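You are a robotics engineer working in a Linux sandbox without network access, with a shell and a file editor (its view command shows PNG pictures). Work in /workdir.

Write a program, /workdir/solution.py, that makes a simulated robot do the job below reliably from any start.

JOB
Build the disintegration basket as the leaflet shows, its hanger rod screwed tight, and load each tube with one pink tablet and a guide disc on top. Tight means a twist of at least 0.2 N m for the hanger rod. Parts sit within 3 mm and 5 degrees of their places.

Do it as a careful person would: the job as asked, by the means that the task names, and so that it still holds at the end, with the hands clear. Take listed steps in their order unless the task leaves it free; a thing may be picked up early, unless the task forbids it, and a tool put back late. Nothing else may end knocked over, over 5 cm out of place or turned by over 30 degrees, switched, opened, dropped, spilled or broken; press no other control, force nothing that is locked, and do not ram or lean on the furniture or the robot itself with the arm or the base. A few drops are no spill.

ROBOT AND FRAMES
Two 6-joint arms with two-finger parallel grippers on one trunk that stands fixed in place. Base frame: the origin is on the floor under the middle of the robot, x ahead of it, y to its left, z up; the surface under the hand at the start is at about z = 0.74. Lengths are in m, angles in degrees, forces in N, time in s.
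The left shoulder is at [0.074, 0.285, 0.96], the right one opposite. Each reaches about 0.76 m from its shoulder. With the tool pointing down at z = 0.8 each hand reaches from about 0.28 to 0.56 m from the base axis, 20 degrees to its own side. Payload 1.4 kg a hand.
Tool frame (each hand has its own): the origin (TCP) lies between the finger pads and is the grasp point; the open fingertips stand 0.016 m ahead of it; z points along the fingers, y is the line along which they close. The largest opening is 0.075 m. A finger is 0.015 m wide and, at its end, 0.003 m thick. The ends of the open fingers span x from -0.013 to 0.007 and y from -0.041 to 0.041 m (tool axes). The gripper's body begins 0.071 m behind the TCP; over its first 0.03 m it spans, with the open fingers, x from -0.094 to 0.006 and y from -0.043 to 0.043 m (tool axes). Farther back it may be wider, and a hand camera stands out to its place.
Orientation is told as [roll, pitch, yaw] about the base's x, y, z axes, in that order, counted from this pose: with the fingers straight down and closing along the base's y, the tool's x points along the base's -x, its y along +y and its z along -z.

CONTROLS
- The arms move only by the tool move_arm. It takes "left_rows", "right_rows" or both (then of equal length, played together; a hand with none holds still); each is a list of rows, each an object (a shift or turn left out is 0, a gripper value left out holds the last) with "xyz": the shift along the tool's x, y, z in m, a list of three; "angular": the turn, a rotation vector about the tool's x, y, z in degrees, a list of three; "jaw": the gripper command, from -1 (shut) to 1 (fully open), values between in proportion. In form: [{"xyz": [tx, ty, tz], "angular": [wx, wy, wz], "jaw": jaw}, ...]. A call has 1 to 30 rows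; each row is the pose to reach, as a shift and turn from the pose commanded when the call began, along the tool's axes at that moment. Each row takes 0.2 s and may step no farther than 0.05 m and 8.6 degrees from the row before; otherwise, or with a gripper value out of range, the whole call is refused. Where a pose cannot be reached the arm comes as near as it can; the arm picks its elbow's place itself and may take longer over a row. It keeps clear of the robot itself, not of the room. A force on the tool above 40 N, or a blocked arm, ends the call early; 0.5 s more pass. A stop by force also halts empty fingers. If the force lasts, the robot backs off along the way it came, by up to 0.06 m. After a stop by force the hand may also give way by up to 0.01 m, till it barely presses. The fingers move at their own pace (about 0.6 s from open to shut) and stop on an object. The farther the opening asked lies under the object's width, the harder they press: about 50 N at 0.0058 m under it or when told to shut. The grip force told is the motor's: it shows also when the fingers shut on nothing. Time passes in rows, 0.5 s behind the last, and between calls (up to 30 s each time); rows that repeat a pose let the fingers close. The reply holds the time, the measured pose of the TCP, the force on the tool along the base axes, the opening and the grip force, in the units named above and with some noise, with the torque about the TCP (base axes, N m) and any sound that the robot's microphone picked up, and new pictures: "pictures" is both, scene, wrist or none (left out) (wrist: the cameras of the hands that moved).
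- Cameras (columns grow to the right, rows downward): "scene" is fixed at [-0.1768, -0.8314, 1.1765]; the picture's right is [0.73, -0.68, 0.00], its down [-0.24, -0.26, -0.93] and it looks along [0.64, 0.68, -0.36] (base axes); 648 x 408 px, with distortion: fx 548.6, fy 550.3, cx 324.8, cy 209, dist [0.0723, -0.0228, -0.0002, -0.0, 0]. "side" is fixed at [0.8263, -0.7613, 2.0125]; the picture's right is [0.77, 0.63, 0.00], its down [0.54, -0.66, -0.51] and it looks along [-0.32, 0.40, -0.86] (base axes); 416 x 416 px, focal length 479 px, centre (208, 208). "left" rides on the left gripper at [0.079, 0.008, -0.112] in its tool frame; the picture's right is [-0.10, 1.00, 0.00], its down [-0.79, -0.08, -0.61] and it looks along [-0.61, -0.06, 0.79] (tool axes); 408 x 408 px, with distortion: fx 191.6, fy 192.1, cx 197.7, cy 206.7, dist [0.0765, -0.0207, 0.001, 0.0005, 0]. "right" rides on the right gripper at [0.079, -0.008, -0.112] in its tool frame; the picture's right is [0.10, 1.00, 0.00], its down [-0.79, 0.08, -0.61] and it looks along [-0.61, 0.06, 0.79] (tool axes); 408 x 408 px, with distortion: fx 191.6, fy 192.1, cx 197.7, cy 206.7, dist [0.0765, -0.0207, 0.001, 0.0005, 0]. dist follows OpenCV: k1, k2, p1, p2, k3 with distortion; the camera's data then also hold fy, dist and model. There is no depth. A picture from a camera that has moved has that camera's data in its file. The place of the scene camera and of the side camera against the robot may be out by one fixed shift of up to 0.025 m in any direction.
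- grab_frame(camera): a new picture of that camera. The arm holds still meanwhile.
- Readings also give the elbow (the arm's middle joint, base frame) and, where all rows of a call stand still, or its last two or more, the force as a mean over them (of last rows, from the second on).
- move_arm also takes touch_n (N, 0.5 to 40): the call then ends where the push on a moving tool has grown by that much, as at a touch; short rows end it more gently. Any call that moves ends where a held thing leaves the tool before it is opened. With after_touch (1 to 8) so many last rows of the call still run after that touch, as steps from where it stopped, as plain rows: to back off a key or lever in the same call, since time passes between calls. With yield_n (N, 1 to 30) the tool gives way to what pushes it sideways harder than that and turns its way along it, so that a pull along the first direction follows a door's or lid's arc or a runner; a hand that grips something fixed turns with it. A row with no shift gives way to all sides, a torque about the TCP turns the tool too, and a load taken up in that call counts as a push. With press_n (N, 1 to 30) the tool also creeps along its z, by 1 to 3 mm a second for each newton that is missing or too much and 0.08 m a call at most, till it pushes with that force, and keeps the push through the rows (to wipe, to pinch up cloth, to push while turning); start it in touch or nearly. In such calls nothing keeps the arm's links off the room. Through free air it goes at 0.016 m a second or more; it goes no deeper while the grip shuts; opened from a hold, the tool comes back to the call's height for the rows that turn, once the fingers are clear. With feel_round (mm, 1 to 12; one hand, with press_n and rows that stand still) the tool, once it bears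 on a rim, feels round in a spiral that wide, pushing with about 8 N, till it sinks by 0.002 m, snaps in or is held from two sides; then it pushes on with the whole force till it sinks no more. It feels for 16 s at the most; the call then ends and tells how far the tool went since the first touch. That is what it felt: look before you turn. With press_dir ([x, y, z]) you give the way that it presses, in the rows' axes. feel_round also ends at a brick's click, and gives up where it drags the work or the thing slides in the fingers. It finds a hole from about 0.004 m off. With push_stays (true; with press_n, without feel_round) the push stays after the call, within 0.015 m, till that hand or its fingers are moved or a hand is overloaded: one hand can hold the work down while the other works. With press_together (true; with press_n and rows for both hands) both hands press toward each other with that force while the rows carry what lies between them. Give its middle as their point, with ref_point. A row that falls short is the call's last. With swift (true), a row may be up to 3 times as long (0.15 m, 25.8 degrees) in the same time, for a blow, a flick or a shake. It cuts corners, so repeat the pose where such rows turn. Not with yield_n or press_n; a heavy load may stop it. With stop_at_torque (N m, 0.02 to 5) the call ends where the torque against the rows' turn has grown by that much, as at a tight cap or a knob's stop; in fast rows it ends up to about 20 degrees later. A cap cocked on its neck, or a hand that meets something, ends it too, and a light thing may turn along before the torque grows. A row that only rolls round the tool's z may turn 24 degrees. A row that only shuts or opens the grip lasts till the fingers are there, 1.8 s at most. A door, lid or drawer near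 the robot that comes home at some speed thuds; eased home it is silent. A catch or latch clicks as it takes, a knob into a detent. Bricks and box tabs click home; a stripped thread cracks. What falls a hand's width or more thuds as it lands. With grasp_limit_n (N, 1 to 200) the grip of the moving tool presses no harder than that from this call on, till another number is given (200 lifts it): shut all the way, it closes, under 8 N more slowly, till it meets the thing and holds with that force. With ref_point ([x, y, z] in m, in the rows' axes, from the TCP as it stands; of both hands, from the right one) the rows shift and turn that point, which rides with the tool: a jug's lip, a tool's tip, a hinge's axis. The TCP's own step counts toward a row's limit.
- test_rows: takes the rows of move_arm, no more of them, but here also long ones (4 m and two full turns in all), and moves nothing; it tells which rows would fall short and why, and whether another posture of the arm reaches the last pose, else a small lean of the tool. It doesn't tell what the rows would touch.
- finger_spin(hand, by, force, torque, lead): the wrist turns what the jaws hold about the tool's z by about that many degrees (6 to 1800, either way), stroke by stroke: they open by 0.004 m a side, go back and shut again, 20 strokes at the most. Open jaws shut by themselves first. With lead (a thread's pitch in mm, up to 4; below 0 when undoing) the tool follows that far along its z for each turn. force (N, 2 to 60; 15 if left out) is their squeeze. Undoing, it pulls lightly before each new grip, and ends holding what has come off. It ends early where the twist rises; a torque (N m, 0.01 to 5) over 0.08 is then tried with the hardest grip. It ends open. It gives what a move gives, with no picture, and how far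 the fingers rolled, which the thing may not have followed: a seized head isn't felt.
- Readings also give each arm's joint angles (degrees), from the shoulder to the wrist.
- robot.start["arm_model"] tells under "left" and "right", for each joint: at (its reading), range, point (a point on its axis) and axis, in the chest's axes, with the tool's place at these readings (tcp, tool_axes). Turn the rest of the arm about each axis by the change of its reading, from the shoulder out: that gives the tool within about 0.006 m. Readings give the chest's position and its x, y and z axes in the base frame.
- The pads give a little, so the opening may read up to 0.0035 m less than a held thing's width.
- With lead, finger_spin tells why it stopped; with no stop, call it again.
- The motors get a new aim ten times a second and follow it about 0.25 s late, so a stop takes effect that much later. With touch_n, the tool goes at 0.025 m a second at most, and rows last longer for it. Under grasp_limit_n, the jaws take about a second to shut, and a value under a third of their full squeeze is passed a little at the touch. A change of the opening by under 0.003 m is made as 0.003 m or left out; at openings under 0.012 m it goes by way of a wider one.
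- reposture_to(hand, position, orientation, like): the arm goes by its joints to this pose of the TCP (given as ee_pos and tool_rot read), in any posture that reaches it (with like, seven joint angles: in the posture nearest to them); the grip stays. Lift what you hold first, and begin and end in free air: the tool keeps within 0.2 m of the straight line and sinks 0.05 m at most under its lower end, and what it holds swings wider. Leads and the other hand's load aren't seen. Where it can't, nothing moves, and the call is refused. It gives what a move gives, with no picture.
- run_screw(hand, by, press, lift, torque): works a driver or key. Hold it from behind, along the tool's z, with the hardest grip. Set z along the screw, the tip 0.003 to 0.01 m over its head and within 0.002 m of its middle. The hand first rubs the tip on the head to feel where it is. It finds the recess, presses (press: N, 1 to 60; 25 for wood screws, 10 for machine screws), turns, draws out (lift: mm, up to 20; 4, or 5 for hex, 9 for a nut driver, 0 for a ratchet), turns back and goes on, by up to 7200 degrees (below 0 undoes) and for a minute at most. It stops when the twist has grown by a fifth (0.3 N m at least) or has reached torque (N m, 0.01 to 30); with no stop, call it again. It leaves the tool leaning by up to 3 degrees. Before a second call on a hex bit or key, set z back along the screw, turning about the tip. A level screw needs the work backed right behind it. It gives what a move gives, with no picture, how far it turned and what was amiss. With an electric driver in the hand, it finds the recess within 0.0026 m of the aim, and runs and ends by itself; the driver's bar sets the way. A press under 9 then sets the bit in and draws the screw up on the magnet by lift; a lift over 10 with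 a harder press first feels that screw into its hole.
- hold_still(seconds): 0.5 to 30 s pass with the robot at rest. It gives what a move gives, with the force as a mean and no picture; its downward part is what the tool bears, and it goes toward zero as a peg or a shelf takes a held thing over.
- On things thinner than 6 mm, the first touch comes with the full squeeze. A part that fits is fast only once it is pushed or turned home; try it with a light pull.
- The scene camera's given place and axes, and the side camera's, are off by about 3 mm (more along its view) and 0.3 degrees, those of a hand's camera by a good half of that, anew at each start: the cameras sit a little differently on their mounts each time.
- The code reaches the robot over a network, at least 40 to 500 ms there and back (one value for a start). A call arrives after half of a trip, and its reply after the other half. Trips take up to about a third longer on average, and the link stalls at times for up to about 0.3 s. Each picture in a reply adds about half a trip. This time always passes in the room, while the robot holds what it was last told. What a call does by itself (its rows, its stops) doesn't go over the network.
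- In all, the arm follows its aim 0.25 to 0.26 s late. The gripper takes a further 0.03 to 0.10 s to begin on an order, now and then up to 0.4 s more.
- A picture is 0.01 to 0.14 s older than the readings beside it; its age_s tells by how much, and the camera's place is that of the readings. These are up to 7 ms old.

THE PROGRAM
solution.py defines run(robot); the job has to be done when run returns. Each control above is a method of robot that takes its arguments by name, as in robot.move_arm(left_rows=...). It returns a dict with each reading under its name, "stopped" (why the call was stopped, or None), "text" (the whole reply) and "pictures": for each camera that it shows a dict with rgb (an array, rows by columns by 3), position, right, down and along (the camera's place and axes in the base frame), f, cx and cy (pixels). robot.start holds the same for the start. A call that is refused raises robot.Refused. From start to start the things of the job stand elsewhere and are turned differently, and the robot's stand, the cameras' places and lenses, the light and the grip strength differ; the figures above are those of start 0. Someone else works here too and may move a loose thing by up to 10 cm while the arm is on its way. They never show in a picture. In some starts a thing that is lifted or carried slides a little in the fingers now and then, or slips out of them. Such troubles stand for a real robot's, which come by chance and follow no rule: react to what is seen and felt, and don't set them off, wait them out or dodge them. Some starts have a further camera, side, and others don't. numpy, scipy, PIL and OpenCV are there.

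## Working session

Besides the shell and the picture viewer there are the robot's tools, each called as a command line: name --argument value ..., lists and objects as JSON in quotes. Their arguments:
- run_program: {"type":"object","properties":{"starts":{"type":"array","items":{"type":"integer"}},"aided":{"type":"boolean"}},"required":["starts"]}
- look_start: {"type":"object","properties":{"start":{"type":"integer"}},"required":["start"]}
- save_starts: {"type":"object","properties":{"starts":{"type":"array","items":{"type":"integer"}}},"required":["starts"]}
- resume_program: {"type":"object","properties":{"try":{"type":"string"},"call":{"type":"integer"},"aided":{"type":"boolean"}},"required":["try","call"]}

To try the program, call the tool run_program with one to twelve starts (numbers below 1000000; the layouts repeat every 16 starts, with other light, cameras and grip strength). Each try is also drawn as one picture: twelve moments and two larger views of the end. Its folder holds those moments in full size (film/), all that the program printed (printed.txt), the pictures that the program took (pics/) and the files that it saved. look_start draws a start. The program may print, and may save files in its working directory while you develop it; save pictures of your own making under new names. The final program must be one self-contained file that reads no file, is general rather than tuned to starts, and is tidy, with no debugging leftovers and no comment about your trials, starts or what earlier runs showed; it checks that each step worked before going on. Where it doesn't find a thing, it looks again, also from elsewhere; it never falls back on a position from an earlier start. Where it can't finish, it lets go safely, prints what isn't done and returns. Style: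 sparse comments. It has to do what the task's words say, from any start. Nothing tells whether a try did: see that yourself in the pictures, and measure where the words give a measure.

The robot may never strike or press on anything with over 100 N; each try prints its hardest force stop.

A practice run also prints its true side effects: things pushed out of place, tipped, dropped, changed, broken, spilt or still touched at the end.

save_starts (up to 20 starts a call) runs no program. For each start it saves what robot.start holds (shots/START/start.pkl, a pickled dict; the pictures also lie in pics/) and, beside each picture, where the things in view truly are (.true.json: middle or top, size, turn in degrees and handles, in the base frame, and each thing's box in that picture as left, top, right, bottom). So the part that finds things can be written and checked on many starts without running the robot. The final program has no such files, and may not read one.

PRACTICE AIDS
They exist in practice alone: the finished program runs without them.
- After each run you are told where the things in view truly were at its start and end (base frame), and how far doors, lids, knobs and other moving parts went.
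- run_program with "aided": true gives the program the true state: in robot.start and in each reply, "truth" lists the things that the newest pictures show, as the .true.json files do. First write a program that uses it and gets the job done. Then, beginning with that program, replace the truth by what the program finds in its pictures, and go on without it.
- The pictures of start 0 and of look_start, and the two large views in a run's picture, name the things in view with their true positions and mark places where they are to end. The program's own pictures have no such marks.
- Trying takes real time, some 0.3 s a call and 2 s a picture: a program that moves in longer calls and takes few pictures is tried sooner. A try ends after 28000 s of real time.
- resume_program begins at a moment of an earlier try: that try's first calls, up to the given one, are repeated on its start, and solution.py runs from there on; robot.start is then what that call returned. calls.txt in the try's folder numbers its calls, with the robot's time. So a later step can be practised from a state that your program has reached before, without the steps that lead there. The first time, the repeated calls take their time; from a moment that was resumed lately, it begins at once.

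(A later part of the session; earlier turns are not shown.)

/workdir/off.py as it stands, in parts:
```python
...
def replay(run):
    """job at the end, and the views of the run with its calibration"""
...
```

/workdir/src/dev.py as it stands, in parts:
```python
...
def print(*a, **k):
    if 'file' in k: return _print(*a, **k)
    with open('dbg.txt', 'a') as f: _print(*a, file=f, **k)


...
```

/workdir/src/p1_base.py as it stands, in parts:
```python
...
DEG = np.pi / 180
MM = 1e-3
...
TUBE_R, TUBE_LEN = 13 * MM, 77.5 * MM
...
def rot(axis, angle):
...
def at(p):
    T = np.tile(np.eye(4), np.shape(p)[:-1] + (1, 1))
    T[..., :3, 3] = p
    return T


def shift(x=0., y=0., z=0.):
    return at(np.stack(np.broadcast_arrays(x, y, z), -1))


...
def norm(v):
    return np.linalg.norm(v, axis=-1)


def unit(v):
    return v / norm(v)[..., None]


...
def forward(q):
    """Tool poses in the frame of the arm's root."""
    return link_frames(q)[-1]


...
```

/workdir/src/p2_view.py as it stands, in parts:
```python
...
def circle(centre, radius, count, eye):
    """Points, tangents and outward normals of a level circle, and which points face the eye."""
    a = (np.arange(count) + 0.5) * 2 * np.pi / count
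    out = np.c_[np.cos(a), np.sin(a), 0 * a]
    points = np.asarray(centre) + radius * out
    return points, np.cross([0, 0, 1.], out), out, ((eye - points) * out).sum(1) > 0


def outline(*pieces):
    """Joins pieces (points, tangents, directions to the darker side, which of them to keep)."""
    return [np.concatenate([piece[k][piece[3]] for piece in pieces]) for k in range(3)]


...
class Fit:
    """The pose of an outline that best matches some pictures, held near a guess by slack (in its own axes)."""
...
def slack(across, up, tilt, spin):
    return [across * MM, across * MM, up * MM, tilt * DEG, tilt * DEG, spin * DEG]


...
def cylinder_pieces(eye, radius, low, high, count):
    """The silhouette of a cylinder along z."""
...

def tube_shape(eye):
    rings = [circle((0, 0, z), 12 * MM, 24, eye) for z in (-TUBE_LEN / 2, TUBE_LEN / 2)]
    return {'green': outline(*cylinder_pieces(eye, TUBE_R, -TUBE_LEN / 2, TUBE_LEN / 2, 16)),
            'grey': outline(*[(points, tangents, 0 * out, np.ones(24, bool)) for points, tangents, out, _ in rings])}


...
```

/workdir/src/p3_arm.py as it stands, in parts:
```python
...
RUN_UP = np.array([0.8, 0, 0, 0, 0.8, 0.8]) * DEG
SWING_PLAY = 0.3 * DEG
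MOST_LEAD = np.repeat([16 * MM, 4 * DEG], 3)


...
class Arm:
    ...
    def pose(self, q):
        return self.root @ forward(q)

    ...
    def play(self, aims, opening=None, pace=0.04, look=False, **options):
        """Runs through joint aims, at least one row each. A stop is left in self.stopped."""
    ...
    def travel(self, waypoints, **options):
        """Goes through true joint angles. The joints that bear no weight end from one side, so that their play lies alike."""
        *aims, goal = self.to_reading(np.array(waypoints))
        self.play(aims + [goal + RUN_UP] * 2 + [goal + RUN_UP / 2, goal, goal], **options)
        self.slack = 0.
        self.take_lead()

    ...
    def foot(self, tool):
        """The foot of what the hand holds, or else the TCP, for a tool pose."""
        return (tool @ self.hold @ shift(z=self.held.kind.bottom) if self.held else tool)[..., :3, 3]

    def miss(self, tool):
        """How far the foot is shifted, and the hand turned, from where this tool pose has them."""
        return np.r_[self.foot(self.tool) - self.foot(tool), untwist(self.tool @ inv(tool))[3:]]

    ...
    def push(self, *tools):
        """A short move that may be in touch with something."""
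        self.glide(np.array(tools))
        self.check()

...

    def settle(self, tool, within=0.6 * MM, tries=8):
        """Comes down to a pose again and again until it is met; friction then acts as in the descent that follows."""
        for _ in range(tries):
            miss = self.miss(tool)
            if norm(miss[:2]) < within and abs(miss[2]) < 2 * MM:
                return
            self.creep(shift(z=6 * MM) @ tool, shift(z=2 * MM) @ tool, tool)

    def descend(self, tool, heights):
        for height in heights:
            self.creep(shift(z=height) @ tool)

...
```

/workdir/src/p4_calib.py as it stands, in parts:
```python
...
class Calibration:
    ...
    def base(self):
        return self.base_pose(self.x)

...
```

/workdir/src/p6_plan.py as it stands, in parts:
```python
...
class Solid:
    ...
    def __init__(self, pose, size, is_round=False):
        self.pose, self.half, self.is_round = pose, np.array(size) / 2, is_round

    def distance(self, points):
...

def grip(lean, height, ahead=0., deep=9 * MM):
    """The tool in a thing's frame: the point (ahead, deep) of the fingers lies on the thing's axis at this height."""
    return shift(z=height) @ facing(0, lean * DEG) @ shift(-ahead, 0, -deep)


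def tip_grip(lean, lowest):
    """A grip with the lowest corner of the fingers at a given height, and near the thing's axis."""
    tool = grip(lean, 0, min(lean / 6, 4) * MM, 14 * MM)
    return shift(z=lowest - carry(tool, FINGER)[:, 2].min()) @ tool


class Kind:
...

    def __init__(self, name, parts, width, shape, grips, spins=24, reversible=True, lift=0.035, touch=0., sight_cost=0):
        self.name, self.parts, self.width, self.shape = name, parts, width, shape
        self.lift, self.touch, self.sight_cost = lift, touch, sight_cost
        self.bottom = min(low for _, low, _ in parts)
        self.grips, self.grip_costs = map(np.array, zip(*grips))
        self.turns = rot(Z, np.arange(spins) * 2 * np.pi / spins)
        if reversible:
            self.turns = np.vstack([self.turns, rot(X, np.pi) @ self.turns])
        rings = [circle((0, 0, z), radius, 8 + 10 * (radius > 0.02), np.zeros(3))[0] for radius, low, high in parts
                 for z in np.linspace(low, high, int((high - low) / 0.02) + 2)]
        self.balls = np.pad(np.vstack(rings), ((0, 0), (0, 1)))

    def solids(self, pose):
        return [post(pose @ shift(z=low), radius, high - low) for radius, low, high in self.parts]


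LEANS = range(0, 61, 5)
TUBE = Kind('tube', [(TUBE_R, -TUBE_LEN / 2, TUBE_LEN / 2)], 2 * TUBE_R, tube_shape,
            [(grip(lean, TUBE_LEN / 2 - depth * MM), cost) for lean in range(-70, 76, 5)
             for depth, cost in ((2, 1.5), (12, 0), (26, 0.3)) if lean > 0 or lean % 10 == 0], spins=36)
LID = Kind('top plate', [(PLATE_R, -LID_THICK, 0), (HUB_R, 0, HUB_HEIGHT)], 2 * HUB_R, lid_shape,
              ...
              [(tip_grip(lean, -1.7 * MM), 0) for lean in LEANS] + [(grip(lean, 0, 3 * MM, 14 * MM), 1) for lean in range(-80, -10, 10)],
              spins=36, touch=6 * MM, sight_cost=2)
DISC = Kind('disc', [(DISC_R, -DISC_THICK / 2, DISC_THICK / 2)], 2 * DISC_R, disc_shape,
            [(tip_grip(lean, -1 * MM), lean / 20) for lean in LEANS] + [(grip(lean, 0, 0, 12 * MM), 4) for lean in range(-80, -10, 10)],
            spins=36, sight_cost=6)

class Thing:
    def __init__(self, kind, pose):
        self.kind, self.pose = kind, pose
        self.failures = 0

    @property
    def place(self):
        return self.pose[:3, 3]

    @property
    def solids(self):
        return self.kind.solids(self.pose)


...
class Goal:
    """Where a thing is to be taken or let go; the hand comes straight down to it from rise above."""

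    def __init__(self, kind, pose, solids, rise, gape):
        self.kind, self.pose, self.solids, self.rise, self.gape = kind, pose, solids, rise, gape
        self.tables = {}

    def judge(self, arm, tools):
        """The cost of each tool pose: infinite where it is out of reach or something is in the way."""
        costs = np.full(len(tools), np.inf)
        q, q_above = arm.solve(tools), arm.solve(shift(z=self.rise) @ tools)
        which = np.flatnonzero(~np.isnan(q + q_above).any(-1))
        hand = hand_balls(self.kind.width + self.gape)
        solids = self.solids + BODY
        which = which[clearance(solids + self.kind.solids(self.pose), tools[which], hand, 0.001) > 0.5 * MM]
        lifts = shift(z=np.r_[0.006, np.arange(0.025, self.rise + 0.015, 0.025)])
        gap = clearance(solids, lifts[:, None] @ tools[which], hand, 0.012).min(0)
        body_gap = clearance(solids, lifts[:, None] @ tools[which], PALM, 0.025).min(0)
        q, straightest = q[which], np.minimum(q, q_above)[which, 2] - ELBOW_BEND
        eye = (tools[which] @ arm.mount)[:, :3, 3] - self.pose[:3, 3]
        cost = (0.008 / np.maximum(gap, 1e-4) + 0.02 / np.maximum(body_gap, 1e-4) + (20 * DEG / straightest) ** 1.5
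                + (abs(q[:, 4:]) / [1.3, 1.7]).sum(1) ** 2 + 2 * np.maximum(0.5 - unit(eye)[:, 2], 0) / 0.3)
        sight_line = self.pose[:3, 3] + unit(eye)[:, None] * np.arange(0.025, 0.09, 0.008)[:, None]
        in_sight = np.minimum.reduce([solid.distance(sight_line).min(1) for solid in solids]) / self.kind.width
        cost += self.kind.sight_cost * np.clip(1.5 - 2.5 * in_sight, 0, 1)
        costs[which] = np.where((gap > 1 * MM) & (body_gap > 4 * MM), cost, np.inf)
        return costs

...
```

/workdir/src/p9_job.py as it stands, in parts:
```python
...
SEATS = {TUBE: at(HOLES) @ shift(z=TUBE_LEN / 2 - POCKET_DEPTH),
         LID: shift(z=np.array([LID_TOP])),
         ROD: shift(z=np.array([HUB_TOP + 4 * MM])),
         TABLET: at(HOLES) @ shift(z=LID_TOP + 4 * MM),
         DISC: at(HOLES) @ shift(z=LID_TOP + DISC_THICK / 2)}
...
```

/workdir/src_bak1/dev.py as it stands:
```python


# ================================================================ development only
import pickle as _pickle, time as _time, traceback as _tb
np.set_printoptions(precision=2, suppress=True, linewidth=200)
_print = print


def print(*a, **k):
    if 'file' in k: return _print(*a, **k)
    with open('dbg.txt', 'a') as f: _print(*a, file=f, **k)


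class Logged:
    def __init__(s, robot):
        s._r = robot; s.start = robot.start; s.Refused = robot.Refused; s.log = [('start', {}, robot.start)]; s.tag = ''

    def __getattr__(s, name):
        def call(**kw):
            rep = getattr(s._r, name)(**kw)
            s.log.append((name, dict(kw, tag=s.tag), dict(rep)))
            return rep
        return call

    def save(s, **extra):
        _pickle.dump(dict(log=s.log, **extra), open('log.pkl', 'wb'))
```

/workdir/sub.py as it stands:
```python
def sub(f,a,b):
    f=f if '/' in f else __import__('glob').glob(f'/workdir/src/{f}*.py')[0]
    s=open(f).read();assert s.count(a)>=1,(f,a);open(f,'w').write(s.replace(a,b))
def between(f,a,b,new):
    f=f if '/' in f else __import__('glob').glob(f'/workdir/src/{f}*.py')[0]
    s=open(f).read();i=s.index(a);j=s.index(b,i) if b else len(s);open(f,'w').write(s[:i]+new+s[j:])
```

```bash
cd /workdir && cat > t34.py <<'E'
exec(open('off.py').read())
def jac(q):
    T=forward(q);P=forward(q+np.eye(6)*1e-5)
    return np.c_[(P[:,:3,3]-T[:3,3]),Rotation.from_matrix(P[:,:3,:3]@T[:3,:3].T).as_rotvec()].T*1e5
for q in ([-8,18,129,3,1,2],[38,25,98,27,4,7],[-56,55,63,31,3,3],[6,14,134,2,-2,-4],[28,36,79,50,-27,-58],[42,49,57,75,0,-68],[32,55,44,76,2,22]):
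    q=np.array(q)*DEG;J=jac(q)[:3];r=np.array([np.cos(q[0]),np.sin(q[0]),0])
    out=[]
    for K in ([80,80,80,40,10,10],[80,80,80,10,10,10],[80,80,80,80,10,10]):
        C=J@np.diag(1/np.array(K))@J.T
        out.append((round(1e-3/C[2,2],2),round(C[:,2]@r/C[2,2],2),round(1e-3/(r@C@r),2)))
    print((q/DEG).round(),np.array(out).tolist())
E
python3 t34.py; grep -A3 TOUCH runs/02[0-3]*/dbg.txt | grep TOUCH | head; grep -B7 "TOUCH" runs/02[0-3]*/dbg.txt | head -70 | cut -c1-150
```

```text
[ -8.  18. 129.   3.   1.   2.] [[0.39, 0.97, 0.27], [0.33, 1.27, 0.13], [0.4, 0.9, 0.33]]
[38. 25. 98. 27.  4.  7.] [[0.26, 0.56, 0.38], [0.23, 0.83, 0.15], [0.27, 0.51, 0.51]]
[-56.  55.  63.  31.   3.   3.] [[0.19, 0.5, 0.38], [0.17, 0.7, 0.15], [0.19, 0.46, 0.51]]
[  6.  14. 134.   2.  -2.  -4.] [[0.42, 1.02, 0.27], [0.35, 1.34, 0.13], [0.44, 0.96, 0.33]]
[ 28.  36.  79.  50. -27. -58.] [[0.27, 0.44, 0.37], [0.26, 0.61, 0.14], [0.27, 0.41, 0.5]]
[ 42.  49.  57.  75.   0. -68.] [[0.32, 0.32, 0.4], [0.31, 0.2, 0.15], [0.32, 0.34, 0.57]]
[32. 55. 44. 76.  2. 22.] [[0.31, 0.29, 0.45], [0.31, 0.18, 0.15], [0.31, 0.31, 0.69]]
runs/023_start33/dbg.txt:TOUCH left 0 [0.32 0.15] [ 1.15 -0.15 -2.56 -2.76 -2.96 -3.06]
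runs/023_start33/dbg.txt:TOUCH left 15 [0.32 0.16] [ 1.56  0.13 -2.08 -3.11 -3.31 -3.58]
runs/023_start33/dbg.txt:TOUCH left 30 [0.37 0.44] [ 1.79 -0.14 -1.75 -1.95 -2.36 -2.66]
runs/023_start33/dbg.txt:TOUCH left 45 [0.36 0.44] [ 1.24  0.52 -1.99 -2.91 -3.31 -3.81]
runs/023_start33/dbg.txt:TOUCH right 0 [ 0.47 -0.19] [ 3.38  0.96 -0.67 -0.78 -0.88 -1.08]
runs/023_start33/dbg.txt:TOUCH right 15 [ 0.47 -0.19] [ 2.24 -0.28 -0.58 -0.68 -0.88 -1.08]
runs/023_start33/dbg.txt:TOUCH right 30 [ 0.47 -0.19] [ 2.16  0.64 -0.77 -1.07 -1.17 -1.47]
runs/023_start33/dbg.txt:TOUCH right 45 [0.32 0.15] [ 1.65 -0.57 -0.16 -0.16 -0.36 -0.56]
runs/023_start33/dbg.txt-   glide [ 0.74 -0.73 -0.14 -0.24 -0.24 -0.02] lead [-0.29  2.58 -2.73  0.    0.    0.  ] 0.22 [0.0, -0.9, 0.1] 
runs/023_start33/dbg.txt-   glide [-0.66  0.24 -0.82 -0.19 -0.15 -0.1 ] lead [-0.84  3.12 -2.63  0.    0.    0.  ] 0.3 [-0.7, -0.1, 1.2] 
runs/023_start33/dbg.txt-   glide [-1.05  0.47 -0.12 -0.19 -0.15 -0.09] lead [-0.84  3.12 -2.63  0.    0.    0.  ] 0.3 [-0.4, -0.3, 0.4] 
runs/023_start33/dbg.txt-   glide [-0.89  0.4  -0.52 -0.19 -0.15 -0.07] lead [-0.84  3.12 -2.63  0.    0.    0.  ] 0.28 [-0.1, 0.3, 1.5] 
runs/023_start33/dbg.txt-   glide [-0.85  0.39  1.28 -0.19 -0.15 -0.1 ] lead [-0.84  3.12 -2.63  0.    0.    0.  ] 0.3 [-0.2, -0.3, 2.0] 
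runs/023_start33/dbg.txt-   glide [-0.84  0.32  3.08 -0.19 -0.15  0.01] lead [-0.84  3.12 -2.63  0.    0.    0.  ] 0.29 [-1.7, -0.6, 4.2] 
runs/023_start33/dbg.txt-   glide [-1.07  0.43  5.98 -0.18 -0.15  0.03] lead [-0.84  3.12 -2.63  0.    0.    0.  ] 0.27 [-2.1, 0.2, 5.8] 
runs/023_start33/dbg.txt:TOUCH left 0 [0.32 0.15] [ 1.15 -0.15 -2.56 -2.76 -2.96 -3.06]
--
runs/023_start33/dbg.txt-   glide [-0.47 -0.58 -0.44 -0.18  0.05 -0.12] lead [-1.56  0.31 -2.62  0.    0.    0.  ] 0.0 [0.1, 0.1, 0.0] 
runs/023_start33/dbg.txt-   glide [-0.68 -0.43 -0.43 -0.14  0.14 -0.15] lead [-0.64  1.75 -2.28  0.    0.    0.  ] 0.23 [-0.4, 0.4, 0.9] 
runs/023_start33/dbg.txt-   glide [-0.14 -0.72  0.14 -0.18  0.06 -0.18] lead [-0.64  1.75 -2.28  0.    0.    0.  ] 0.26 [0.2, -0.5, 1.2] 
runs/023_start33/dbg.txt-   glide [ 0.2  -0.55 -0.07 -0.1   0.01 -0.1 ] lead [-0.64  1.75 -2.28  0.    0.    0.  ] 0.2 [0.2, -0.6, 0.5] 
runs/023_start33/dbg.txt-   glide [-0.12 -0.38  0.9  -0.15 -0.07 -0.21] lead [-0.64  1.75 -2.28  0.    0.    0.  ] 0.21 [-0.2, -0.1, 3.1] 
runs/023_start33/dbg.txt-   glide [-0.15 -0.34  2.7  -0.15 -0.07 -0.12] lead [-0.64  1.75 -2.28  0.    0.    0.  ] 0.22 [-2.6, 0.4, 5.7] 
runs/023_start33/dbg.txt-   glide [-0.19 -0.33  5.43 -0.1   0.02 -0.2 ] lead [-0.64  1.75 -2.28  0.    0.    0.  ] 0.2 [-2.4, 1.2, 7.7] 
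runs/023_start33/dbg.txt:TOUCH left 15 [0.32 0.16] [ 1.56  0.13 -2.08 -3.11 -3.31 -3.58]
--
runs/023_start33/dbg.txt-   glide [ 0.38  0.08  0.69 -0.14 -0.23  0.02] lead [-0.72 -1.1  -1.1   0.    0.    0.  ] 0.0 [-2.2, -0.1, 2.7] 
runs/023_start33/dbg.txt-   glide [ 0.16 -0.08 -0.2  -0.19 -0.14 -0.05] lead [-1.   -1.16 -1.62  0.    0.    0.  ] 0.27 [2.8, 1.1, -3.6] 
runs/023_start33/dbg.txt-   glide [ 0.72  0.31 -0.13 -0.14 -0.22  0.06] lead [-1.   -1.16 -1.62  0.    0.    0.  ] 0.05 [0.5, 0.3, 0.9] 
runs/023_start33/dbg.txt-   glide [-0.12 -0.09  0.25 -0.14 -0.22  0.12] lead [-1.   -1.16 -1.62  0.    0.    0.  ] 0.0 [-0.6, 0.3, 1.4] 
runs/023_start33/dbg.txt-   glide [-0.02 -0.27  2.05 -0.06 -0.18  0.07] lead [-1.   -1.16 -1.62  0.    0.    0.  ] 0.0 [-1.8, -0.3, 3.8] 
runs/023_start33/dbg.txt-   glide [-0.03 -0.15  3.64  0.1  -0.1   0.16] lead [-1.   -1.16 -1.62  0.    0.    0.  ] 0.0 [-1.9, -0.2, 7.9] 
runs/023_start33/dbg.txt-   glide [-0.03 -0.25  6.34  0.09 -0.1   0.06] lead [-1.   -1.16 -1.62  0.    0.    0.  ] 0.0 [-3.2, -1.1, 11.1] 
runs/023_start33/dbg.txt:TOUCH left 30 [0.37 0.44] [ 1.79 -0.14 -1.75 -1.95 -2.36 -2.66]
--
runs/023_start33/dbg.txt-   glide [ 0.14  0.09 -0.04  0.17  0.15 -0.12] lead [-0.57 -0.88 -1.69 -0.   -0.    0.  ] 0.01 [0.4, 0.6, 1.1] 
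runs/023_start33/dbg.txt-   glide [-0.45 -0.36 -0.75  0.12  0.24 -0.23] lead [-0.68 -0.94 -1.66 -0.   -0.    0.  ] 0.02 [-0.4, 0.9, 0.9] 
runs/023_start33/dbg.txt-   glide [-0.17 -0.1   0.53  0.17  0.16 -0.16] lead [-0.68 -0.94 -1.66 -0.   -0.    0.  ] 0.05 [0.0, -0.1, 1.7] 
runs/023_start33/dbg.txt-   glide [-0.39 -0.19  0.03  0.12  0.25 -0.16] lead [-0.68 -0.94 -1.66 -0.   -0.    0.  ] 0.05 [0.7, 0.0, 1.3] 
runs/023_start33/dbg.txt-   glide [ 0.04 -0.11  1.1   0.16  0.16 -0.22] lead [-0.68 -0.94 -1.66 -0.   -0.    0.  ] 0.02 [-1.0, 1.0, 3.6] 
runs/023_start33/dbg.txt-   glide [ 0.03  0.01  2.7   0.16  0.16 -0.16] lead [-0.68 -0.94 -1.66 -0.   -0.    0.  ] 0.05 [-3.0, -1.0, 8.2] 
runs/023_start33/dbg.txt-   glide [-0.23 -0.05  5.12  0.59 -0.4  -0.07] lead [-0.68 -0.94 -1.66 -0.   -0.    0.  ] 0.0 [-10.2, -3.2, 16.8] 
runs/023_start33/dbg.txt:TOUCH left 45 [0.36 0.44] [ 1.24  0.52 -1.99 -2.91 -3.31 -3.81]
--
runs/023_start33/dbg.txt-   glide [ 0.16 -0.92  0.31  0.06 -0.03 -0.37] lead [ 7.08  2.08 -2.65  0.1   0.3   2.86] 0.21 [3.9, 1.4, 0.3] 
runs/023_start33/dbg.txt-   glide [ 0.66 -0.79  1.4   0.09 -0.12 -0.38] lead [ 6.82  3.29 -2.88  0.1   0.3   2.86] 0.21 [-1.8, -1.1, 0.9] 
runs/023_start33/dbg.txt-   glide [ 1.47 -0.6   0.99  0.12 -0.22 -0.34] lead [ 6.82  3.29 -2.88  0.1   0.3   2.86] 0.28 [0.1, -0.3, 0.8] 
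runs/023_start33/dbg.txt-   glide [ 1.53 -0.58  1.38  0.18 -0.41 -0.33] lead [ 6.82  3.29 -2.88  0.1   0.3   2.86] 0.26 [-0.2, 0.5, 2.1] 
runs/023_start33/dbg.txt-   glide [ 1.62 -0.56  3.28  0.18 -0.41 -0.32] lead [ 6.82  3.29 -2.88  0.1   0.3   2.86] 0.26 [-1.1, -0.7, 2.3] 
runs/023_start33/dbg.txt-   glide [ 1.62 -0.56  5.18  0.18 -0.41 -0.32] lead [ 6.82  3.29 -2.88  0.1   0.3   2.86] 0.26 [-0.8, -1.4, 2.8] 
runs/023_start33/dbg.txt-   glide [ 1.64 -0.55  7.98  0.18 -0.41 -0.33] lead [ 6.82  3.29 -2.88  0.1   0.3   2.86] 0.27 [-2.3, -1.0, 2.9] 
runs/023_start33/dbg.txt:TOUCH right 0 [ 0.47 -0.19] [ 3.38  0.96 -0.67 -0.78 -0.88 -1.08]
--
runs/023_start33/dbg.txt-   glide [ 1.08 -0.32  0.69 -0.14 -0.52 -0.35] lead [ 6.31  3.59 -2.7   0.06 -0.1   3.18] 0.3 [0.5, 0.0, 0.4] 
runs/023_start33/dbg.txt-   glide [ 0.57 -0.24  0.28 -0.14 -0.52 -0.25] lead [ 5.5   3.83 -3.22  0.06 -0.1   3.18] 0.3 [0.1, 0.1, 1.3] 
runs/023_start33/dbg.txt-   glide [ 0.27 -0.31 -0.23 -0.11 -0.62 -0.21] lead [ 5.5   3.83 -3.22  0.06 -0.1   3.18] 0.25 [0.1, -0.5, 1.2] 
runs/023_start33/dbg.txt-   glide [ 0.26 -0.05  1.46 -0.11 -0.62 -0.35] lead [ 5.5   3.83 -3.22  0.06 -0.1   3.18] 0.3 [-0.2, -1.2, 2.7] 
runs/023_start33/dbg.txt-   glide [ 0.26  0.05  3.36 -0.11 -0.62 -0.25] lead [ 5.5   3.83 -3.22  0.06 -0.1   3.18] 0.3 [0.2, -0.6, 1.9] 
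runs/023_start33/dbg.txt-   glide [ 0.19  0.02  5.16 -0.11 -0.62 -0.32] lead [ 5.5   3.83 -3.22  0.06 -0.1   3.18] 0.26 [-1.0, -0.7, 4.5] 
runs/023_start33/dbg.txt-   glide [ 0.26  0.04  7.96 -0.11 -0.62 -0.3 ] lead [ 5.5   3.83 -3.22  0.06 -0.1   3.18] 0.25 [-1.0, -1.4, 5.8] 
runs/023_start33/dbg.txt:TOUCH right 15 [ 0.47 -0.19] [ 2.24 -0.28 -0.58 -0.68 -0.88 -1.08]
--
runs/023_start33/dbg.txt-   glide [ 1.15 -0.01  1.28  0.08 -0.48 -0.39] lead [ 9.46  0.7  -1.08  0.06 -0.17  2.94] 0.0 [0.0, 0.6, 0.9] 
runs/023_start33/dbg.txt-   glide [ 1.68  0.1   0.14  0.11 -0.57 -0.42] lead [ 8.6   0.71 -2.04  0.06 -0.17  2.94] 0.02 [0.2, 1.0, 1.1] 
runs/023_start33/dbg.txt-   glide [ 1.97  0.18  0.62  0.14 -0.66 -0.42] lead [ 8.6   0.71 -2.04  0.06 -0.17  2.94] 0.02 [-0.1, 0.4, 1.6] 
runs/023_start33/dbg.txt-   glide [ 1.94  0.17  1.22  0.11 -0.57 -0.41] lead [ 8.6   0.71 -2.04  0.06 -0.17  2.94] 0.01 [-0.5, -0.1, -0.1] 
runs/023_start33/dbg.txt-   glide [ 2.02  0.15  2.92  0.11 -0.57 -0.39] lead [ 8.6   0.71 -2.04  0.06 -0.17  2.94] 0.0 [-0.3, 1.2, 2.5] 
runs/023_start33/dbg.txt-   glide [ 2.04  0.15  4.81  0.14 -0.66 -0.41] lead [ 8.6   0.71 -2.04  0.06 -0.17  2.94] 0.01 [-0.7, 0.8, 4.8] 
runs/023_start33/dbg.txt-   glide [ 1.83  0.1   7.51  0.14 -0.66 -0.4 ] lead [ 8.6   0.71 -2.04  0.06 -0.17  2.94] 0.01 [-1.3, -0.5, 6.4] 
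runs/023_start33/dbg.txt:TOUCH right 30 [ 0.47 -0.19] [ 2.16  0.64 -0.77 -1.07 -1.17 -1.47]
--
runs/023_start33/dbg.txt-   glide [ 1.41 -0.16  0.46  0.14 -0.09  0.04] lead [-8.72 -8.71 -3.33 -0.09  0.23  3.22] 0.0 [-0.3, 1.3, 0.3] 
runs/023_start33/dbg.txt-   glide [ 1.36 -0.77 -0.35  0.05 -0.04 -0.11] lead [-11.54  -7.53  -3.67  -0.09   0.23   3.22] 0.25 [0.0, 0.1, 1.2] 
runs/023_start33/dbg.txt-   glide [ 1.09 -0.64 -0.58  0.1  -0.15 -0.13] lead [-11.54  -7.53  -3.67  -0.09   0.23   3.22] 0.3 [-0.8, -2.9, 4.1] 
runs/023_start33/dbg.txt-   glide [ 0.87 -0.4   1.82  0.13 -0.09 -0.04] lead [-11.54  -7.53  -3.67  -0.09   0.23   3.22] 0.18 [-0.3, -1.1, 3.5] 
runs/023_start33/dbg.txt-   glide [ 0.83 -0.41  3.82  0.13 -0.09 -0.03] lead [-11.54  -7.53  -3.67  -0.09   0.23   3.22] 0.17 [-1.7, -1.9, 3.7] 
runs/023_start33/dbg.txt-   glide [ 0.73 -0.39  5.62  0.13 -0.09  0.04] lead [-11.54  -7.53  -3.67  -0.09   0.23   3.22] 0.2 [-2.4, -4.0, 4.8] 
runs/023_start33/dbg.txt-   glide [ 0.87 -0.4   8.42  0.13 -0.09 -0.04] lead [-11.54  -7.53  -3.67  -0.09   0.23   3.22] 0.18 [-3.2, -4.4, 6.9] 
```

```bash
cd /workdir && cp -r src src_bak3 && cat e.py | head -5; cat > t35.py <<'E'
exec(open('off.py').read())
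import sys
for run in sys.argv[1:]:
  job,V,d=replay(run)
  for v in V:
    if v.tag not in('out',): continue
    out=[]
    for k in range(6):
        seat=job.base@SEATS[TUBE][k]
        def top(eye):
            p,t,o,_=circle((0,0,TUBE_LEN/2),12*MM,24,eye);return {'grey':outline((p,t,0*o,np.ones(24,bool)))}
        f=Fit([v],top,seat,slack(1.5,1,.01,.01),(3,2,1.5))
        out.append(f'{f.quality:.2f}/{f.count}/{norm(f.place-seat[:3,3])*1e3:.1f}')
    print(run,v.i,out)
E
python3 t35.py 012 013 014 015; grep -h "^TUBE\|^TOP" runs/01[2-5]*/dbg.txt | cut -c1-60
```

```text
exec(open('sub.py').read())
sub('p2','''    light = cv2.morphologyEx(view.grey, cv2.MORPH_CLOSE, np.ones((5, 5), np.uint8))
''','''    lines = np.ones((1, 7)), np.ones((5, 1)), np.eye(5), np.eye(5)[::-1]
    light = np.minimum.reduce([cv2.morphologyEx(view.grey, cv2.MORPH_CLOSE, np.uint8(line)) for line in lines])
''')
TUBE 4
TUBE 5
TUBE 3
TUBE 2
TUBE 1
TUBE 0
TUBE 5 [420.98 115.26 778.83] ('left', np.float64(3.2), True
TUBE 4 [268.17  33.12 778.87] ('right', np.float64(4.1), Tru
TUBE 0 [514.49 390.08 778.82] ('left', np.float64(3.2), True
TUBE 1 [589.47 -61.23 778.83] ('right', np.float64(3.4), Tru
TUBE 3 [493.68 102.04 778.94] ('right', np.float64(3.5), Tru
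TUBE 2 [630.88 297.23 779.02] ('left', np.float64(5.8), True
TOP PLATE 0 [308.82 172.12 749.34] ('left', np.float64(3.1),Traceback (most recent call last):
  File "/workdir/t35.py", line 4, in <module>
    job,V,d=replay(run)
            ~~~~~~^^^^^
  File "<string>", line 49, in replay
  File "<string>", line 44, in state
ValueError: max() iterable argument is empty
```

```bash
cd /workdir && python3 t35.py 015; grep -h "sight" runs/015*/dbg.txt runs/023*/dbg.txt | awk '{print $2,$3,$4,$5,$6}' | tr '\n' ';'; grep -h "  base\|  lid" runs/015*/dbg.txt | awk '{print $1,$2,$3}' | tr '\n' ';'
```

```text
015 60 ['0.00/0/0.0', '0.12/3/0.8', '0.00/0/0.0', '0.12/3/1.2', '0.16/3/1.0', '0.96/23/0.8']
015 88 ['0.25/2/0.1', '0.12/3/1.4', '0.08/2/0.4', '0.29/7/1.9', '1.00/24/1.2', '1.00/24/0.7']
015 122 ['1.00/24/0.8', '0.08/2/0.2', '0.00/0/0.0', '0.04/1/0.8', '1.00/9/0.3', '1.00/24/1.1']
015 156 ['1.00/24/0.4', '1.00/24/0.9', '0.08/2/0.5', '0.00/0/0.0', '0.88/21/0.9', '0.79/11/0.5']
015 178 ['1.00/24/0.7', '0.92/22/1.0', '0.08/2/0.2', '1.00/24/1.2', '0.67/16/1.7', '1.00/7/0.2']
015 200 ['0.50/12/0.8', '0.54/13/0.7', '0.92/22/0.6', '1.00/24/0.8', '0.96/23/0.8', '0.92/22/0.9']
015 222 ['0.46/11/0.8', '0.42/10/0.4', '0.42/10/1.0', '0.42/10/1.5', '0.46/11/0.7', '0.42/10/1.0']
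tube 0.59 53 [ 1.53;tube 0.62 112 [ 0.18;tube 0.61 59 [ 0.72;tube 0.66 122 [-0.19 -0.13;tube 0.61 59 [ 1.8;tube 0.62 119 [ 0.27;tube 0.55 53 [ 0.04;tube 0.58 110 [ 0.28;tube 0.54 49 [ 0.41;tube 0.5 91 [0. 0.09;tube 0.48 46 [ 1.46;tube 0.51 97 [ 0.81;top plate 0.93 185 [;top plate 0.85 307 [;rod 0.37 53 [ 1.3;rod 0.5 147 [ 2.06;tablet 0.82 23 [-0.56 -0.37;tablet 0.8 45 [ 0.39;tablet 0.96 27 [-0.08 -0.07;tablet 0.89 50 [ 0.17;tablet 0.89 25 [-1.36 -0.92;tablet 0.88 49 [ 0.3;tablet 0.71 20 [-2.11 -0.76;tablet 0.79 44 [ 0.35;tablet 0.89 16 [ 0.34;tablet 0.91 42 [-0.26 0.52;tablet 0.93 26 [-0.32 -0.18;tablet 0.88 49 [ 0.02;disc 1.0 28 [-1.56 -0.58;disc 0.79 44 [ 0.46;disc 1.0 28 [-1.39 0.19;disc 1.0 56 [ 1.42;disc 1.0 28 [-0.57 1.27;disc 0.95 53 [ 0.66;disc 0.96 27 [-1.4 -0.53;disc 0.96 54 [ 0.42;base 0.99 176;base 0.92 227;base 0.92 227;base 0.94 182;base 0.9 209;base 0.94 176;base 0.89 176;base 0.88 174;base 0.9 133;base 0.88 153;base 0.86 149;base 0.9 135;base 0.9 137;base 0.8 61;base 0.82 103;base 0.7 71;base 0.72 73;lid 0.88 174;lid 0.81 167;lid 0.78 160;
```

```bash
cd /workdir && cat > e.py <<'E'
exec(open('sub.py').read())
sub('p2','''def tube_shape(eye):
    rings = [circle((0, 0, z), 12 * MM, 24, eye) for z in (-TUBE_LEN / 2, TUBE_LEN / 2)]
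    return {'green': outline(*cylinder_pieces(eye, TUBE_R, -TUBE_LEN / 2, TUBE_LEN / 2, 16)),
            'grey': outline(*[(points, tangents, 0 * out, np.ones(24, bool)) for points, tangents, out, _ in rings])}
''','''def rim_shape(eye, heights=(TUBE_LEN / 2,)):
    """The bright cut end of a tube."""
    rings = [circle((0, 0, z), 12 * MM, 24, eye) for z in heights]
    return {'grey': outline(*[(points, tangents, 0 * out, np.ones(24, bool)) for points, tangents, out, _ in rings])}


def tube_shape(eye):
    return {'green': outline(*cylinder_pieces(eye, TUBE_R, -TUBE_LEN / 2, TUBE_LEN / 2, 16)),
            **rim_shape(eye, (-TUBE_LEN / 2, TUBE_LEN / 2))}
''')

# ---- arm
sub('p3','''SWING_PLAY = 0.3 * DEG
''','''SWING_PLAY = 0.3 * DEG
STIFFNESS = np.array([80, 80, 80, 40, 10, 10])
''')
sub('p3','''        self.play(aims + [goal + RUN_UP] * 2 + [goal + RUN_UP / 2, goal, goal], **options)
''','''        ending = [goal + RUN_UP] * 2 + [goal + RUN_UP / 2, goal, goal]
        self.play(aims + ending, **options)
        if abs(self.reading - goal).max() > 1.5 * DEG and not self.stopped:
            self.aim = self.reading  # a stop has left the motors with another aim than was sent
            self.play(ending, **options)
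''')
sub('p3','''    def settle(self, tool, within=0.6 * MM, tries=8):''','''    def settle(self, tool, within=0.6 * MM, tries=8, height_within=2 * MM):''')
sub('p3','''abs(miss[2]) < 2 * MM:''','''abs(miss[2]) < height_within:''')
sub('p3','''    def descend(self''','''    def pressing(self, depth):
        """The shift of the aim that makes the soft joints press straight down."""
        q = self.joints
        motion = (self.foot(self.pose(q + 1e-5 * np.eye(6))) - self.foot(self.pose(q))) * 1e5
        give = motion.T @ (motion[:, 2] / STIFFNESS)
        return at(-depth * give / give[2])

    def stir(self, tool, radii):
        """Circles round a pose, an eighth of a turn for each radius, and ends in the middle."""
        self.push(*[rot(Z, k * 45 * DEG) @ shift(radius) @ rot(Z, -k * 45 * DEG) @ tool for k, radius in enumerate(radii)], tool)

    def descend(self''')

# ---- planning
sub('p6','''    def __init__(self, kind, pose, solids, rise, gape):
        self.kind, self.pose, self.solids, self.rise, self.gape = kind, pose, solids, rise, gape
''','''    def __init__(self, kind, pose, solids, rise, gape, failures=0):
        self.kind, self.pose, self.solids, self.rise, self.gape = kind, pose, solids, rise, gape
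        self.random, self.whim = np.random.default_rng(failures), min(1.5 * failures, 4)
''')
sub('p6','''        sight_line = self.pose[:3, 3] + unit(eye)[:, None] * np.arange(0.025, 0.09, 0.008)[:, None]
        in_sight = np.minimum.reduce([solid.distance(sight_line).min(1) for solid in solids]) / self.kind.width
        cost += self.kind.sight_cost * np.clip(1.5 - 2.5 * in_sight, 0, 1)
''','''        cost += self.sight_cost * np.clip(1.5 - 2.5 * sight_room(solids, self.pose[:3, 3], eye) / self.kind.width, 0, 1)
        cost += self.whim * np.cos(q @ self.taste) ** 2
''')
sub('p6','''    def __init__(self, kind, pose, solids, rise, gape, failures=0):
        self.kind, self.pose, self.solids, self.rise, self.gape = kind, pose, solids, rise, gape
        self.random, self.whim = np.random.default_rng(failures), min(1.5 * failures, 4)
''','''    def __init__(self, kind, pose, solids, rise, gape, sight_cost=0, failures=0):
        self.kind, self.pose, self.solids, self.rise, self.gape = kind, pose, solids, rise, gape
        self.sight_cost = sight_cost
        self.whim, self.taste = min(2 * failures, 4), np.random.default_rng(failures).normal(0, 1.5, 6)
''')
sub('p6','''    """Where a thing is to be taken or let go; the hand comes straight down to it from rise above."""
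''','''    """Where a thing is to be taken or let go; the hand comes straight down to it from rise above.
    After failures, other postures are preferred."""
''')
sub('p6','''def grip(lean''','''def sight_room(solids, place, toward):
    """How widely the line of sight that leaves a place in some direction passes the solids."""
    line = place + unit(toward)[..., None, :] * np.arange(0.025, 0.09, 0.008)[:, None]
    return np.minimum.reduce([solid.distance(line).min(-1) for solid in solids])


def grip(lean''')
sub('p6',''', lift=0.035, touch=0., sight_cost=0):''',''', lift=0.035, touch=0.):''')
sub('p6','''self.lift, self.touch, self.sight_cost = lift, touch, sight_cost''','''self.lift, self.touch = lift, touch''')
sub('p6''','''touch=6 * MM, sight_cost=2)''','''touch=6 * MM)''')
sub('p6','''[(tip_grip(lean, -1 * MM), lean / 20) for lean in LEANS]''','''[(tip_grip(lean, 0.5 * MM), lean / 12) for lean in LEANS]''')
sub('p6','''spins=36, sight_cost=6)''','''spins=36)''')
sub('p6','''        self.failures = 0

    @property
    def place''','''
    @property
    def place''')
E
python3 e.py && sed -n '/^class Thing/,/^def furn/p' src/p6_plan.py
```

```text
class Thing:
    def __init__(self, kind, pose):
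        self.kind, self.pose = kind, pose

    @property
    def place(self):
        return self.pose[:3, 3]

    @property
    def solids(self):
        return self.kind.solids(self.pose)


def furniture(plan, base, discs, taken):
```

```bash
cd /workdir && cat t31.py
```

```text
exec(open('off.py').read())
for run in ('023','024','025'):
  job,V,d=replay(run)
  tubes=np.mean([np.mean([t['centre'] for t in r['truth'] if 'tube' in t['name']],0) for n,k,r in d['log'] if sum('tube' in t['name'] for t in r.get('truth',[]))==6],0)
  C=np.r_[tubes[:2],0.841]
  seat=job.base@SEATS[LID][0]
  for v in V:
    if v.i<659: continue
    if v.tag in('gate','low','probe','in'):
        lid=Fit([v],lid_shape,seat,slack(2,1,.3,2)).pose
        tr=min([t for t in v.rep['truth'] if 'disc' in t['name']],key=lambda t:norm(t['centre']-C-(v.tool-lid)[:3,3]))
        p=lid[:3,3]+tr['centre']-C
        room=slack_about(inv(at(p))@v.tool,np.r_[np.array([1.5,.7,1.5])*MM,np.array([.7,3,.7])*DEG])
        T,c=match_bores(v,at(p),room);ray=unit(p-v.eye);e=T[:3,3]-p
        print(run,v.i,v.tag,v.arm.side,round(c,2),'ray',round(e@ray*1e3,1),'perp',round(norm(e-ray*(e@ray))*1e3,1),e*1e3,round(np.arccos(T[2,2])/DEG,1),tr['tilt'])
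    if 0:
        lid=Fit([v],lid_shape,seat,slack(2,1,.3,2)).pose
        s=''
        for h in HOLES:
            P=carry(lid,h[None])[0]
            if norm((P-v.tool[:3,3])[:2])>.015: continue
            u,w=grid(np.arange(-6,6.1,1.5),np.arange(-6,6.1,1.5));pts=P+np.c_[u,w,0*u][np.hypot(u,w)<6.1]*MM
            col=sample(v.colour,v.pixel(pts));tint=(col[:,1]-col[:,0])/col[:,1]
            rim=sample(v.colour,v.pixel(circle(P,.0145,24,P)[0]));t0=np.median((rim[:,1]-rim[:,0])/rim[:,1])
            T,c=match_bores(v,at(P)@shift(z=-1.5*MM),np.diag(slack(.5,.5,14,.01)))
            tr=[t['tilt'] for t in v.rep['truth'] if 'disc' in t['name'] and norm(t['centre']-C-(P-lid[:3,3]))<.008]
            print(run,v.i,'tint',np.quantile(tint,[.25,.5,.75])-t0,'bores',round(c,2),round(np.arccos(T[2,2])/DEG),(T[:3,3]-P)*1e3,tr)
```

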